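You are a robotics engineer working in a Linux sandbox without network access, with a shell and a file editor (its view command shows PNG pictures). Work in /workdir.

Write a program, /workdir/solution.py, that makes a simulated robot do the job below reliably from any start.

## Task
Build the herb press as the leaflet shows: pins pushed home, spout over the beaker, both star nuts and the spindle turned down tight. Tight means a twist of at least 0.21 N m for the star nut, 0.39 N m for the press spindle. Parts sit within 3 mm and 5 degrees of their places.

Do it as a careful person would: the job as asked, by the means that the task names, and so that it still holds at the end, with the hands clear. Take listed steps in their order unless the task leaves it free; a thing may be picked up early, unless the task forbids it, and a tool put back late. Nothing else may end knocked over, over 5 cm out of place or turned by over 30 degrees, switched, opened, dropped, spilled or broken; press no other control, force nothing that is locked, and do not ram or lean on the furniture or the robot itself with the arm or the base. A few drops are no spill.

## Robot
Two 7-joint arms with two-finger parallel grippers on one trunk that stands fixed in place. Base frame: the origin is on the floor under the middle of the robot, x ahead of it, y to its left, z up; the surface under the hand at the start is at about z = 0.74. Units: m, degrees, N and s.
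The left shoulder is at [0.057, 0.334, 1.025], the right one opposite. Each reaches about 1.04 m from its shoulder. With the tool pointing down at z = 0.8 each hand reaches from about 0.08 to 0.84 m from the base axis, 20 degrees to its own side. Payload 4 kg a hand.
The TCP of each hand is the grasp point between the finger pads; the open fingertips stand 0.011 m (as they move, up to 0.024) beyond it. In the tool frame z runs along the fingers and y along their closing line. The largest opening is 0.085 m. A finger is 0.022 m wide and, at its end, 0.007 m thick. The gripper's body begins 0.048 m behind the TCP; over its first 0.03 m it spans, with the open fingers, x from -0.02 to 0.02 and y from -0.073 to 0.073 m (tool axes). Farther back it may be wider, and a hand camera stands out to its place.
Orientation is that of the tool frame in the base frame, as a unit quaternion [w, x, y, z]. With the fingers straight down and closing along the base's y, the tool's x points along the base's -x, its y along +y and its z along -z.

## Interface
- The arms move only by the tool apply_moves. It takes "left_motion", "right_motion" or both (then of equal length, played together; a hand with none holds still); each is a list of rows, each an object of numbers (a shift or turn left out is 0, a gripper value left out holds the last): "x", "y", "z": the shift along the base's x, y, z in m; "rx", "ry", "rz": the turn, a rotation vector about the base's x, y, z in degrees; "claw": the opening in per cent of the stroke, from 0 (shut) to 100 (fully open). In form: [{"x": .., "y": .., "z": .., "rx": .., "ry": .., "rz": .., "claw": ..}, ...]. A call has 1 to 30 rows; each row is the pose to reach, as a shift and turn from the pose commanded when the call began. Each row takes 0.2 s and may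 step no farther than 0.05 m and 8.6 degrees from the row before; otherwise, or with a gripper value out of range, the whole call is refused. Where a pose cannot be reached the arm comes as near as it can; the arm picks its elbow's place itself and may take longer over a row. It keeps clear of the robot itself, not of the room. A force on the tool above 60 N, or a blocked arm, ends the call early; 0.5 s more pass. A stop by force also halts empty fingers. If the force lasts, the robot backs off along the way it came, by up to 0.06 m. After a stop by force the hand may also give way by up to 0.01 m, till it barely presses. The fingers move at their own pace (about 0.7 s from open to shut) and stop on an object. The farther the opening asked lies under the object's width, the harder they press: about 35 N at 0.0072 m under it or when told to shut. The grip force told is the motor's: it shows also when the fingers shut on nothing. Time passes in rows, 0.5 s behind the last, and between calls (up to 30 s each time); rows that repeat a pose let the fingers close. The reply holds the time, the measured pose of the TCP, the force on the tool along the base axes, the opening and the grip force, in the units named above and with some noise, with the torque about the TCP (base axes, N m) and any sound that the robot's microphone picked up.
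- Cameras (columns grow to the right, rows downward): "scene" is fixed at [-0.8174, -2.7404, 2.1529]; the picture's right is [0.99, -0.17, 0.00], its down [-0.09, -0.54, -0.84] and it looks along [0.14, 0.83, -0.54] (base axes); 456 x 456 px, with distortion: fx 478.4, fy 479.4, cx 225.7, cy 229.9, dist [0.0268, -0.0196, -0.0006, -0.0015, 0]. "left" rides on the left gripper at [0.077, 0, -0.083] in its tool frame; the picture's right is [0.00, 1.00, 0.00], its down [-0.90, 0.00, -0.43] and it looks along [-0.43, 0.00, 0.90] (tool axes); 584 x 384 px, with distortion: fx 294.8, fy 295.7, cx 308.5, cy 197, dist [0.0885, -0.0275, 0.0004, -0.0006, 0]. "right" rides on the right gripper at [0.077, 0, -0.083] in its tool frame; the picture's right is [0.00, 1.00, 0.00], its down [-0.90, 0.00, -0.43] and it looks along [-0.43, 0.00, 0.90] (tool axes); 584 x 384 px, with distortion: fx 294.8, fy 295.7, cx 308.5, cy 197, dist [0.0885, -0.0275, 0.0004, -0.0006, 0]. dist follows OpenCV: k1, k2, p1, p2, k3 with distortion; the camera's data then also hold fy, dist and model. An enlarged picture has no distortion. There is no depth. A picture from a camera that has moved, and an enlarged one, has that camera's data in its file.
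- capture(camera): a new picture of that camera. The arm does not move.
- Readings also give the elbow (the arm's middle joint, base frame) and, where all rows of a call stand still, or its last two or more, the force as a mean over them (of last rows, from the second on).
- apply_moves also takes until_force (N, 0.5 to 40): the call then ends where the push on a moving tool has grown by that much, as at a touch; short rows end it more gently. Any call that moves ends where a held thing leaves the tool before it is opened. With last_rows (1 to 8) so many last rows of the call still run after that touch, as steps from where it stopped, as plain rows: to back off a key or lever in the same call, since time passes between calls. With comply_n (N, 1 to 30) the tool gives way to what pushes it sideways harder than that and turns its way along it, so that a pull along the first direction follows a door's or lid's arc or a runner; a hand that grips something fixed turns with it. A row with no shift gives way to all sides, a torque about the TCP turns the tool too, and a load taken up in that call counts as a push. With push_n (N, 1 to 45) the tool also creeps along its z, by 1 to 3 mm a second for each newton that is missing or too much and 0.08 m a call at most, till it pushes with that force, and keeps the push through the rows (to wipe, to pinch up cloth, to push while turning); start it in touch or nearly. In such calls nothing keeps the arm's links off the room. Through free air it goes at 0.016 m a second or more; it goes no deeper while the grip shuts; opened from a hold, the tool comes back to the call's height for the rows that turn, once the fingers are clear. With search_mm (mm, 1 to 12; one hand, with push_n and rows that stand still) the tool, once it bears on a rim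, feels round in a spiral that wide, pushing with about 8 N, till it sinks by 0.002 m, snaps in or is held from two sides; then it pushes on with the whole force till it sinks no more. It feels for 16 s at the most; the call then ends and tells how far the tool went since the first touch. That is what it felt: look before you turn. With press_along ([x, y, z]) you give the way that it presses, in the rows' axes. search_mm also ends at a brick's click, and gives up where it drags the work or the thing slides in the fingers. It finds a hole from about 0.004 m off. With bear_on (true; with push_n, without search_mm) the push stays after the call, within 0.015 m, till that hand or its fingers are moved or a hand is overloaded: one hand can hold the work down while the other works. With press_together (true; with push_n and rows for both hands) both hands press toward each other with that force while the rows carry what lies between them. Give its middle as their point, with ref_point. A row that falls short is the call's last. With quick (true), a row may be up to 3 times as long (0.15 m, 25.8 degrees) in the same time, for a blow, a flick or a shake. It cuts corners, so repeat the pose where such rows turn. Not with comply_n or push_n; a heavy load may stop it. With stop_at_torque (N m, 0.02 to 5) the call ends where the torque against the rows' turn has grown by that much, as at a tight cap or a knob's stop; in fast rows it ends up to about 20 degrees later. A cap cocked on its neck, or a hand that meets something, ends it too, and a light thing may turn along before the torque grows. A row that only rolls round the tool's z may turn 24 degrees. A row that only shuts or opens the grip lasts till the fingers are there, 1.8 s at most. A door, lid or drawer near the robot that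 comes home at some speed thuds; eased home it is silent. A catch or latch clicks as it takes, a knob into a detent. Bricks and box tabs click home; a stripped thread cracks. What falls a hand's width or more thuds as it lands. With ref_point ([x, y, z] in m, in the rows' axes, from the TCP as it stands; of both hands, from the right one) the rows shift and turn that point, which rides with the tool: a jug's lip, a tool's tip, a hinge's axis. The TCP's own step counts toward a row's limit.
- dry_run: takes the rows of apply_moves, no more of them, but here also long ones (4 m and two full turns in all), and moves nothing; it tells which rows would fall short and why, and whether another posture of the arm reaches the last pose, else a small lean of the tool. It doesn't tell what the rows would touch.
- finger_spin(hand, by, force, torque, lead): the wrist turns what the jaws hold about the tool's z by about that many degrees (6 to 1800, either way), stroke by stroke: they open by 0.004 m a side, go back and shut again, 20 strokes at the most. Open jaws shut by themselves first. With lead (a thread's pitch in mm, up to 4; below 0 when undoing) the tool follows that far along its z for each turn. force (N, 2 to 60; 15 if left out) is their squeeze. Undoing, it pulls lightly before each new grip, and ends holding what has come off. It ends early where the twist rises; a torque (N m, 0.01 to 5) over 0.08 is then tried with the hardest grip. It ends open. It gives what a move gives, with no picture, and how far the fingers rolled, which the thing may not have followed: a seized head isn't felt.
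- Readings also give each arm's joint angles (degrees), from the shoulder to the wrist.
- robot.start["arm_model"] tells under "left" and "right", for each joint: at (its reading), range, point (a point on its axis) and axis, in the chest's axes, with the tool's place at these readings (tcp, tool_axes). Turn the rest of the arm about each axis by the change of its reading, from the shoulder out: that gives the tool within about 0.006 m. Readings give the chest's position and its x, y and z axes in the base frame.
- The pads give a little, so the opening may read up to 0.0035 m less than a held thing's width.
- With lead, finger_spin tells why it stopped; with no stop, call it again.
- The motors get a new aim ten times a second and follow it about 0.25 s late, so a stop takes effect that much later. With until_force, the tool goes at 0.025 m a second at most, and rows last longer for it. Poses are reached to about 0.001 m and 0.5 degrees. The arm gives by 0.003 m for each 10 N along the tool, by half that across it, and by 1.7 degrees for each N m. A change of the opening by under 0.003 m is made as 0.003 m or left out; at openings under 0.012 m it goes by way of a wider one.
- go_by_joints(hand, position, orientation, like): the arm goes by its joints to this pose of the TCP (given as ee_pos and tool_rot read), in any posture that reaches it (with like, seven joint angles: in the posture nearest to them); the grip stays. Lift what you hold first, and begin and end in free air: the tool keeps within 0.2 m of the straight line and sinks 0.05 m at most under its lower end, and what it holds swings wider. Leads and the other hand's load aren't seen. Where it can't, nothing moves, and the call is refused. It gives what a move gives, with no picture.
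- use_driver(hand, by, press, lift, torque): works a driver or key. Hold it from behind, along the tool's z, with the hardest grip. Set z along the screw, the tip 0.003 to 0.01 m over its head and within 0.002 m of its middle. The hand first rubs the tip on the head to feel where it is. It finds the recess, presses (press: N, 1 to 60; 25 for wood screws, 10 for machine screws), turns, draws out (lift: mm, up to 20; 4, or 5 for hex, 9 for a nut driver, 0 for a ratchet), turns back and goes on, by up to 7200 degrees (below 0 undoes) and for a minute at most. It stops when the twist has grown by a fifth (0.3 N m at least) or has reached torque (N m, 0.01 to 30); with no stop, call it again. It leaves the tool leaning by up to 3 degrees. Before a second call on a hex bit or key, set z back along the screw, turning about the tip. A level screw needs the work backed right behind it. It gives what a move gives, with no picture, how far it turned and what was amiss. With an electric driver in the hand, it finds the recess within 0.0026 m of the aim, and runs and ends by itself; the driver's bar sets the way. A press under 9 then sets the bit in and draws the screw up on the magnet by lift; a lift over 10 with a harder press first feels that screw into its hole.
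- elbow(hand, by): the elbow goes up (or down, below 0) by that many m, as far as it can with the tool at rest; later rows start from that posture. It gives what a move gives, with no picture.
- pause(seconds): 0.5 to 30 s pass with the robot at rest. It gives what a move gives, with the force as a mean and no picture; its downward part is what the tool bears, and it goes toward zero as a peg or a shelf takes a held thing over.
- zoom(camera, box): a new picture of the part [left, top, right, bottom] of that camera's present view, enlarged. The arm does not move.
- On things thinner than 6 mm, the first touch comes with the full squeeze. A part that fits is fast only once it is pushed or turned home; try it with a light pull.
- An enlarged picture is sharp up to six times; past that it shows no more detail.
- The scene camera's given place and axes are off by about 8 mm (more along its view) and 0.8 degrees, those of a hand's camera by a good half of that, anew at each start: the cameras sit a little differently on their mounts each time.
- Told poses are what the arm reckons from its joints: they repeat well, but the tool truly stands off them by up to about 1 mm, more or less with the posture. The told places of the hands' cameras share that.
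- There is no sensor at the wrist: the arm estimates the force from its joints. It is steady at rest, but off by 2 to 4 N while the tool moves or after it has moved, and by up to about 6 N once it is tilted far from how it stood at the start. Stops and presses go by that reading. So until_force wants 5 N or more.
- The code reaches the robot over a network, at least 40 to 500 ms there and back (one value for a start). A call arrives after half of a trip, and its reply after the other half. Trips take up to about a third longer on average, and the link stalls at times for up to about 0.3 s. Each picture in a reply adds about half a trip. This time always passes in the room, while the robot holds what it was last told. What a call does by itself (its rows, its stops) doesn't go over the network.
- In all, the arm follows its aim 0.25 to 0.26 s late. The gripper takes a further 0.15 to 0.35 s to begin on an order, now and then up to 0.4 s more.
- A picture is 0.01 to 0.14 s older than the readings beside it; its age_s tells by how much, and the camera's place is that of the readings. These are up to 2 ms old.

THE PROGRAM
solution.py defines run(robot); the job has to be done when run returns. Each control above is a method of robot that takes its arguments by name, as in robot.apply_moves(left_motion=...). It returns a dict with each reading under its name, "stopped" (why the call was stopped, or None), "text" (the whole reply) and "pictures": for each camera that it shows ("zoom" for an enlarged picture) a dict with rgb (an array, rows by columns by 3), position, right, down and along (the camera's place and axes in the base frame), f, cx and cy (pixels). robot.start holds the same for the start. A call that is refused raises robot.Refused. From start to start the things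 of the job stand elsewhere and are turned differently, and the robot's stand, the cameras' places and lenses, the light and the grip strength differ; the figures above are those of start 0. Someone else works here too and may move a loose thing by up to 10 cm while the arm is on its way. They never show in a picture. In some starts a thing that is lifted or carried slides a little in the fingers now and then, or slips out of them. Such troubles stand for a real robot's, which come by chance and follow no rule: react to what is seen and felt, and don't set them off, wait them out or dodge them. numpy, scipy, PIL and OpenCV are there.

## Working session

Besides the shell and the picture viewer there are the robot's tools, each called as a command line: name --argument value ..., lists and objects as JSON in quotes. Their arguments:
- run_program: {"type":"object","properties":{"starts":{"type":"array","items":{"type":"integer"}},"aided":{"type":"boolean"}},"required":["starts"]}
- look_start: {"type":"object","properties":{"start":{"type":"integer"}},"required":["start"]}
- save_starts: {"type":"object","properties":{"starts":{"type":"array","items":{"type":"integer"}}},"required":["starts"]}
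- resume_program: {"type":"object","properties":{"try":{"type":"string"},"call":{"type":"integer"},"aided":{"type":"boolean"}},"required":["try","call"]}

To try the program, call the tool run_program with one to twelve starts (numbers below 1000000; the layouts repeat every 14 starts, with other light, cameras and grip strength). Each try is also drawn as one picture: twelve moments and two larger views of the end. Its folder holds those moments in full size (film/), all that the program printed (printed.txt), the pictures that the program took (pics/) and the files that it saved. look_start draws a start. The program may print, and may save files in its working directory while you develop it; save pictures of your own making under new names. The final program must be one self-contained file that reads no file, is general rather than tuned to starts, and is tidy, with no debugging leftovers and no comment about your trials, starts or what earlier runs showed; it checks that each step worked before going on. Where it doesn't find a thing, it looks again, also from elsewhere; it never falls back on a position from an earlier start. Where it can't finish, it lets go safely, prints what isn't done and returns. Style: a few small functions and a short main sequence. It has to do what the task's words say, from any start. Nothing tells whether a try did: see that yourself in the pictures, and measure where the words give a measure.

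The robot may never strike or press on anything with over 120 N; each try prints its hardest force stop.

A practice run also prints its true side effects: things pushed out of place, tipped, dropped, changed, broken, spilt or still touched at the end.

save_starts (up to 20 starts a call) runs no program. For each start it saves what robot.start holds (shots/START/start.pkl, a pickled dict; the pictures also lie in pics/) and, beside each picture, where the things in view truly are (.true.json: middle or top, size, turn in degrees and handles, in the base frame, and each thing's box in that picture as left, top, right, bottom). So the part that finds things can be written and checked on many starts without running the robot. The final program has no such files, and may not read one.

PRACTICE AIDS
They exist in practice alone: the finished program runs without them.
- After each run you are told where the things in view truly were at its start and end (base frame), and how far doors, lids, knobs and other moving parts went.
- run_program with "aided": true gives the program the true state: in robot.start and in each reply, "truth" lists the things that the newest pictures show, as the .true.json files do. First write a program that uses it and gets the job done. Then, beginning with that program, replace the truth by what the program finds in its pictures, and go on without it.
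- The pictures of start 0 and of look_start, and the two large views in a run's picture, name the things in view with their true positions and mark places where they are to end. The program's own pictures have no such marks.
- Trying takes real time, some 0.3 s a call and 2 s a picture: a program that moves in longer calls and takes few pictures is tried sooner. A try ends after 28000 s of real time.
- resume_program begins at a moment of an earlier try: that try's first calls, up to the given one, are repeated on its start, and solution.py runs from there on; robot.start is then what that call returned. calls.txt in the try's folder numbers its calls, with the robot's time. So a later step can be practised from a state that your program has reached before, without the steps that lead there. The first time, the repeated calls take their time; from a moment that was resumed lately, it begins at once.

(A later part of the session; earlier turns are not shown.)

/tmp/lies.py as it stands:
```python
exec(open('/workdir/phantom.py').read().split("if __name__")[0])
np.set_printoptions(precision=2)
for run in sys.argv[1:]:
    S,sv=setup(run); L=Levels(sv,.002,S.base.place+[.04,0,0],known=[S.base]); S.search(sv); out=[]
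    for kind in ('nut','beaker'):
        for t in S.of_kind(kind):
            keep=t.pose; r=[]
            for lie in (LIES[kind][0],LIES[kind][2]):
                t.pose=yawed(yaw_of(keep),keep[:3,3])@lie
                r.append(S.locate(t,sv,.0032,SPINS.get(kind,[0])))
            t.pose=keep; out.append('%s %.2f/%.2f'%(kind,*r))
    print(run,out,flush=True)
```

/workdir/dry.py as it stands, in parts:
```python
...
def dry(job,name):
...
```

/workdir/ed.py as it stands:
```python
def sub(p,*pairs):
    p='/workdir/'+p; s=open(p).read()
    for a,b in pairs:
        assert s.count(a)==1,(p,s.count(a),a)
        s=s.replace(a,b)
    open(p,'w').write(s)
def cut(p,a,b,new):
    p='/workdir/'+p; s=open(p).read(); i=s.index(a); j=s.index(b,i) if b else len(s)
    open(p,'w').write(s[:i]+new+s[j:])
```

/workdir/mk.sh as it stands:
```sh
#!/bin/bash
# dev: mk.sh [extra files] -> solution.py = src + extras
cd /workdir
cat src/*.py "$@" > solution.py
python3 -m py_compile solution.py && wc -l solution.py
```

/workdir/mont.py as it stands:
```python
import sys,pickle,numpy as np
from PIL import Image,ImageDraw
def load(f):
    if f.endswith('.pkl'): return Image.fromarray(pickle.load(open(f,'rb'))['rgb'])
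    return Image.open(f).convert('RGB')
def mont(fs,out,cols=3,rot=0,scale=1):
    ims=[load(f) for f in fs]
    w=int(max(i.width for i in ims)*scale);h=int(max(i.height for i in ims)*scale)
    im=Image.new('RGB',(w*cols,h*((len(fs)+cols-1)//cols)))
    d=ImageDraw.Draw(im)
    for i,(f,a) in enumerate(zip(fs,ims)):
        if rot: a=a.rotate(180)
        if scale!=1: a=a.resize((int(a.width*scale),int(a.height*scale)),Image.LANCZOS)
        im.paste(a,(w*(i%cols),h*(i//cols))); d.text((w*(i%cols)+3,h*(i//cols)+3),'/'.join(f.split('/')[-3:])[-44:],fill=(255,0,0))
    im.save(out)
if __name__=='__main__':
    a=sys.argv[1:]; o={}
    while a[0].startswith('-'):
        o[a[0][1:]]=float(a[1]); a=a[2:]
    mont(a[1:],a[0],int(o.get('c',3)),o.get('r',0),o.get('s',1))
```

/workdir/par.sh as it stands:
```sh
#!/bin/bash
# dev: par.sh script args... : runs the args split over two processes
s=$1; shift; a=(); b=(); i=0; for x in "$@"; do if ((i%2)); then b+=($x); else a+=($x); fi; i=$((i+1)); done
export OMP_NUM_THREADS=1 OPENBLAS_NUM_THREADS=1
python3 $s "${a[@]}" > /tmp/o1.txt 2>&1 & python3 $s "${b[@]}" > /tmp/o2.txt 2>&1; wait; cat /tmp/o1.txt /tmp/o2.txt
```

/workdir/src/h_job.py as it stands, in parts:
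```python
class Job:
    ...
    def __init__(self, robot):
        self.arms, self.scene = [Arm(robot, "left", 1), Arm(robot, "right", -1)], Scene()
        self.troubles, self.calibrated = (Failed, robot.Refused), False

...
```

```bash
cd /workdir && cat dry.py | head -90; timeout 560 ./par.sh lies.py pan:0:8 pan:8:8 basket:0:8 basket:8:8 plate:0:8 plate:8:8 crossbar:0:8 crossbar:8:8 spindle:0:8 spindle:8:8
```

```text
"""dev: kinematic dry run of the whole job on saved scenes; checks reach, winding and collisions of every state"""
exec(open('/workdir/devlib.py').read())
import os
np.set_printoptions(precision=2)
V=int(os.environ.get('V',0))
class FR:
    Refused=KeyError
    def __init__(s,st): s.start=st
def make(layout,things=None):
    job=Job(FR(ld(f'/workdir/shots/{layout}/start.pkl'))); L=things or ld(f'/workdir/scenes/{layout}.pkl')
    job.scene.base.pose=L[0][1]; job.scene.things+=[Thing(k,p) for k,p in L[1:]]
    for a in job.arms:
        a.middle=L[0][1][1,3]; a.job=job; a.state=np.array([.47,.4*a.side,1.1,0,-25,180*a.side]); a.opening=85; put(a,a.state)
    job.bad=set(); job.tight={}; job.what=''; return job
def put(a,s):
    a.state=np.array(s); a.pose=tool_pose(s); a.hand=Thing('hand',a.pose,gripper(round(a.opening))); a.joints=a.posture(a.pose)[0]
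    if a.load: a.load.pose=a.pose@inverse(a.grasp)
def go(a,*goals,step=.04,turn=8,opening=None,**o):
    job=a.job
    if opening is not None:
        a.opening=min(opening,85)
        if opening<a.__dict__.get('width',0): a.opening=a.width
    for s in [s for p,q in zip((a.state,*goals),goals) for s in between(p,q,max(step,.01),8)]:
        old=a.joints; put(a,s); q=a.joints
        if np.abs(q-old).max()>45: job.bad.add(job.what+' JUMP')
        if not np.isfinite(a.strain(a.pose,.07)): job.bad.add(job.what+' STRAIN')
        if room(a.pose,round(a.opening),[job.other(a).hand])<.01: job.bad.add(job.what+' HANDS')
        r=room(a.pose,round(a.opening),[t for t in job.scene.things if t is not a.load and t is not a.__dict__.get('aim')])
        if r<.003 and 'turn' not in job.what: job.tight[job.what]=min(job.tight.get(job.what,9),round(float(r)*1000,1))
        if r<0: job.bad.add(job.what+' HIT')
    if 'stop_at_torque' in o:
        a.n=a.__dict__.get('n',0)+1
        if a.n%5==0: return 'torque'
Arm.go=go; Arm.settle_elbow=lambda a,most=0:None; Arm.press=lambda *a,**k:None
Job.confirm=Job.follow=lambda *a:None; Job.observe=lambda *a,**k:None
_take=Job.take
def take(job,plan,*a):
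    plan.arm.width=plan.grip.width; plan.arm.aim=plan.part; arm=plan.arm
    q=[arm.state_for(p@plan.grasp) for p in (plan.part.pose,plan.target)]; tilt=max(np.hypot(*s[3:5]) for s in q)
    if V or plan.cost>12 or job.what.startswith('prep') or plan.target[2,3]<.75 and plan.part.kind!='upright': print('   %-14s %-8s %-5s w%d cost %.1f'%(job.what,plan.part.kind,arm.name,plan.grip.width,plan.cost),(plan.part.place[:2]*1000).round(),q[0][3:].round(),arm.posture(tool_pose(q[0]))[0][3:].round(),'->',(plan.target[:2,3]*1000).round(),q[1][3:].round(),arm.posture(tool_pose(q[1]))[0][3:].round(),flush=True)
    _take(job,plan,*a)
Job.take=take
def insert(job,arm,step,target): arm.go(tool_state(target@arm.grasp,arm.state[5])); return True
Job.insert=insert
_lay=Job.lay_down
def lay(job,arm,target): _lay(job,arm,along_z(4)@target)
Job.lay_down=lay
def wring(t): t.part.pose=frame(-STEPS[len(t.arm.job.scene.built)-1].thread/1000*UP)@t.part.pose; t.arm.job.lean=(t.arm.name,t.lean,round(t.cost(),1)); return True
Turning.wring=wring
def dry(job,name):
    t0=time.time(); print(name,flush=True)
    try:
        job.what='prep'; job.prepare(); t1=time.time()
        for k,step in enumerate(STEPS):
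            job.what='%d%s'%(k,step.kind); job.mount(step)
            if step.thread:
                job.what+=' turn'
                for a in job.arms: a.aim=job.scene.built[-1]; a.width=29*(step.kind=='nut')
                tighten(job,step)
                if V or job.lean[2]>6: print('   ',job.what,job.lean)
        for a in job.arms: job.park(a)
        print('   ok %.0f+%.0fs'%(t1-t0,time.time()-t1),sorted(job.bad),job.tight,flush=True); return True
    except Failed as e: print('   FAILED',job.what,e,sorted(job.bad),'%.0fs'%(time.time()-t0),flush=True)
if __name__=='__main__':
    for s in sys.argv[1:]: dry(make(int(s)),'layout '+s)
pan:0 L11 lie0 [ 513 -284] az0 gap20 ok [] [] 3s
pan:1 L6 lie0 [ 687 -271] az0 gap20 ok [] [] 3s
pan:2 L11 lie0 [ 585 -351] az0 gap20 ok [] [] 3s
pan:3 L11 lie0 [ 610 -265] az0 gap20 ok [] [] 4s
pan:4 L10 lie0 [ 775 -191] az0 gap14 ok [] [] 1s
pan:5 L9 lie0 [ 552 -230] az0 gap20 ok [] [] 4s
pan:6 L6 lie0 [ 525 -231] az0 gap8 ok [] [] 3s
pan:7 L13 lie0 [ 586 -155] az0 gap20 ok [] [] 1s
basket:0 L11 lie1 [ 632 -419] az-67 gap20 ok [] [] 2s
basket:1 L6 lie1 [ 685 -300] az112 gap20 ok [] [] 3s
basket:2 L11 lie0 [ 569 -562] az0 gap20 ok [] [] 3s
basket:3 L11 lie0 [ 619 -470] az0 gap20 ok [] [] 3s
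basket:4 L10 lie1 [ 776 -224] az-141 gap20 ok [] [] 2s
basket:5 L9 lie1 [ 517 -176] az19 gap20 ok [] [] 1s
basket:6 L6 lie1 [ 728 -355] az18 gap20 ok [11] [] 56s
basket:7 L13 lie1 [ 690 -157] az108 gap20 ok [] [] 2s
plate:0 L11 lie1 [ 778 -296] az-67 gap14 ok [] [] 1s
plate:1 L6 lie1 [456 -63] az-162 gap12 ok [] [] 2s
plate:2 L11 lie0 [ 707 -431] az0 gap20 ok [] [] 2s
plate:3 L11 lie0 [ 764 -332] az0 gap20 ok [] [] 2s
plate:4 L10 lie1 [ 626 -148] az-46 gap17 ok [] [] 1s
plate:5 L9 lie1 [ 389 -123] az17 gap20 ok [] [] 2s
plate:6 L6 lie1 [491 -82] az163 gap15 ok [] [] 2s
plate:7 L13 lie1 [490 -28] az77 gap20 ok [] [] 2s
crossbar:0 L11 lie1 [405 239] az-49 gap20 FAILED no hand can take the crossbar as it lies [] [] 6s
crossbar:1 L6 lie1 [470  79] az-162 gap14 FAILED no hand can take the crossbar as it lies [] [] 6s
crossbar:2 L11 lie0 [491 289] az0 gap8 ok [] [] 0s
crossbar:3 L11 lie0 [392 173] az0 gap20 ok [] [] 0s
crossbar:4 L10 lie1 [519  40] az-21 gap17 FAILED no hand can take the crossbar as it lies [] [] 4s
crossbar:5 L9 lie1 [375  83] az-159 gap5 FAILED no hand can take the crossbar as it lies [] [] 5s
crossbar:6 L6 lie1 [520  86] az-54 gap19 FAILED no hand can take the crossbar as it lies [] [] 6s
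crossbar:7 L13 lie1 [829 135] az1 gap20 FAILED no hand can take the crossbar as it lies [] [] 4s
spindle:0 L11 lie1 [791 218] az0 gap20 ok [] [] 1s
spindle:1 L6 lie1 [480 223] az0 gap20 ok [] [] 1s
spindle:2 L11 lie0 [726 214] az-65 gap7 ok [3] [] 25s
spindle:3 L11 lie0 [765 232] az87 gap15 ok [] [] 1s
spindle:4 L10 lie1 [891 292] az0 gap20 ok [] [] 1s
spindle:5 L9 lie1 [509 177] az0 gap20 ok [] [] 1s
spindle:6 L6 lie1 [539 300] az0 gap20 ok [] [] 1s
spindle:7 L13 lie1 [642 293] az0 gap20 ok [] [] 1s
pan:8 L10 lie0 [ 707 -276] az0 gap10 ok [] [] 2s
pan:9 L5 lie0 [ 698 -341] az0 gap20 ok [] [] 4s
pan:10 L10 lie0 [ 739 -226] az0 gap8 ok [] [] 2s
pan:11 L1 lie0 [674 -82] az0 gap9 ok [] [] 3s
pan:12 L8 lie0 [ 542 -376] az0 gap14 ok [] [] 3s
pan:13 L12 lie0 [ 731 -148] az0 gap7 ok [] [] 3s
pan:14 L2 lie0 [776 -67] az0 gap17 ok [] [] 3s
pan:15 L13 lie0 [ 756 -133] az0 gap14 ok [4] [] 27s
basket:8 L10 lie0 [ 722 -276] az0 gap20 ok [] [] 2s
basket:9 L5 lie1 [ 619 -353] az-102 gap20 ok [] [] 2s
basket:10 L10 lie1 [ 622 -334] az-175 gap12 ok [] [] 1s
basket:11 L1 lie0 [ 701 -171] az0 gap20 ok [] [] 3s
basket:12 L8 lie0 [ 587 -556] az0 gap20 ok [] [] 3s
basket:13 L12 lie1 [ 622 -156] az27 gap20 ok [10] [] 62s
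basket:14 L2 lie1 [714 -54] az168 gap12 ok [35] [] 98s
basket:15 L13 lie1 [ 621 -183] az-154 gap20 ok [] [] 1s
plate:8 L10 lie0 [ 547 -157] az0 gap20 ok [] [] 2s
plate:9 L5 lie1 [ 345 -139] az2 gap20 ok [] [] 3s
plate:10 L10 lie1 [ 588 -156] az-175 gap19 ok [] [] 2s
plate:11 L1 lie0 [ 692 -216] az0 gap20 ok [] [] 1s
plate:12 L8 lie0 [ 422 -288] az0 gap4 ok [] [] 2s
plate:13 L12 lie1 [709 -67] az-32 gap9 ok [] [] 1s
plate:14 L2 lie1 [405 -57] az-129 gap20 ok [] [] 1s
plate:15 L13 lie1 [508 -25] az-154 gap20 ok [] [] 2s
crossbar:8 L10 lie0 [504  77] az0 gap4 ok [] [] 1s
crossbar:9 L5 lie1 [427 190] az-102 gap20 FAILED no hand can take the crossbar as it lies [] [] 6s
crossbar:10 L10 lie1 [491  44] az-175 gap20 FAILED no hand can take the crossbar as it lies [] [] 3s
crossbar:11 L1 lie0 [419 339] az0 gap20 ok [] [] 0s
crossbar:12 L8 lie0 [382 335] az0 gap20 ok [] [] 0s
crossbar:13 L12 lie1 [437 178] az89 gap14 FAILED no hand can take the crossbar as it lies [] [] 6s
crossbar:14 L2 lie1 [434  34] az-129 gap17 FAILED no hand can take the crossbar as it lies [] [] 4s
crossbar:15 L13 lie1 [848 330] az164 gap20 FAILED no hand can take the crossbar as it lies [] [] 4s
spindle:8 L10 lie0 [855 290] az-113 gap10 ok [14] [] 23s
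spindle:9 L5 lie1 [543 284] az0 gap20 ok [] [] 1s
spindle:10 L10 lie1 [880 407] az0 gap20 ok [] [] 1s
spindle:11 L1 lie0 [505 413] az61 gap20 ok [] [] 1s
spindle:12 L8 lie0 [730  78] az-172 gap17 ok [] [] 1s
spindle:13 L12 lie1 [711 143] az0 gap20 ok [] [] 1s
spindle:14 L2 lie1 [694 251] az0 gap20 ok [] [] 1s
spindle:15 L13 lie1 [546 174] az0 gap20 ok [] [] 1s
```

```bash
cd /workdir && python3 - <<'E'
from ed import *
sub('src/h_job.py',("self.troubles, self.calibrated = (Failed, robot.Refused), False","self.troubles, self.calibrated = (Failed, robot.Refused, ValueError, IndexError), False"))
E
cp -r src old/src_ctx13a; ./mk.sh && timeout 560 ./par.sh dry.py 0 1 2 3 4 5 6 7 8 9 10 11 12 13 | grep -E "layout|ok|FAILED"; python3 -m pyflakes solution.py 2>/dev/null | head; awk 'length>125' solution.py | wc -l; grep -n "open(\|pickle\|truth\|print(" solution.py
```

```text
1431 solution.py
0
1415:            print(f"Trouble: {trouble}.")
1425:            print("Not done:", ", ".join(left.kind for left in STEPS[number:]))
1428:        print("The press is built; the nuts and the spindle are tight.")
```

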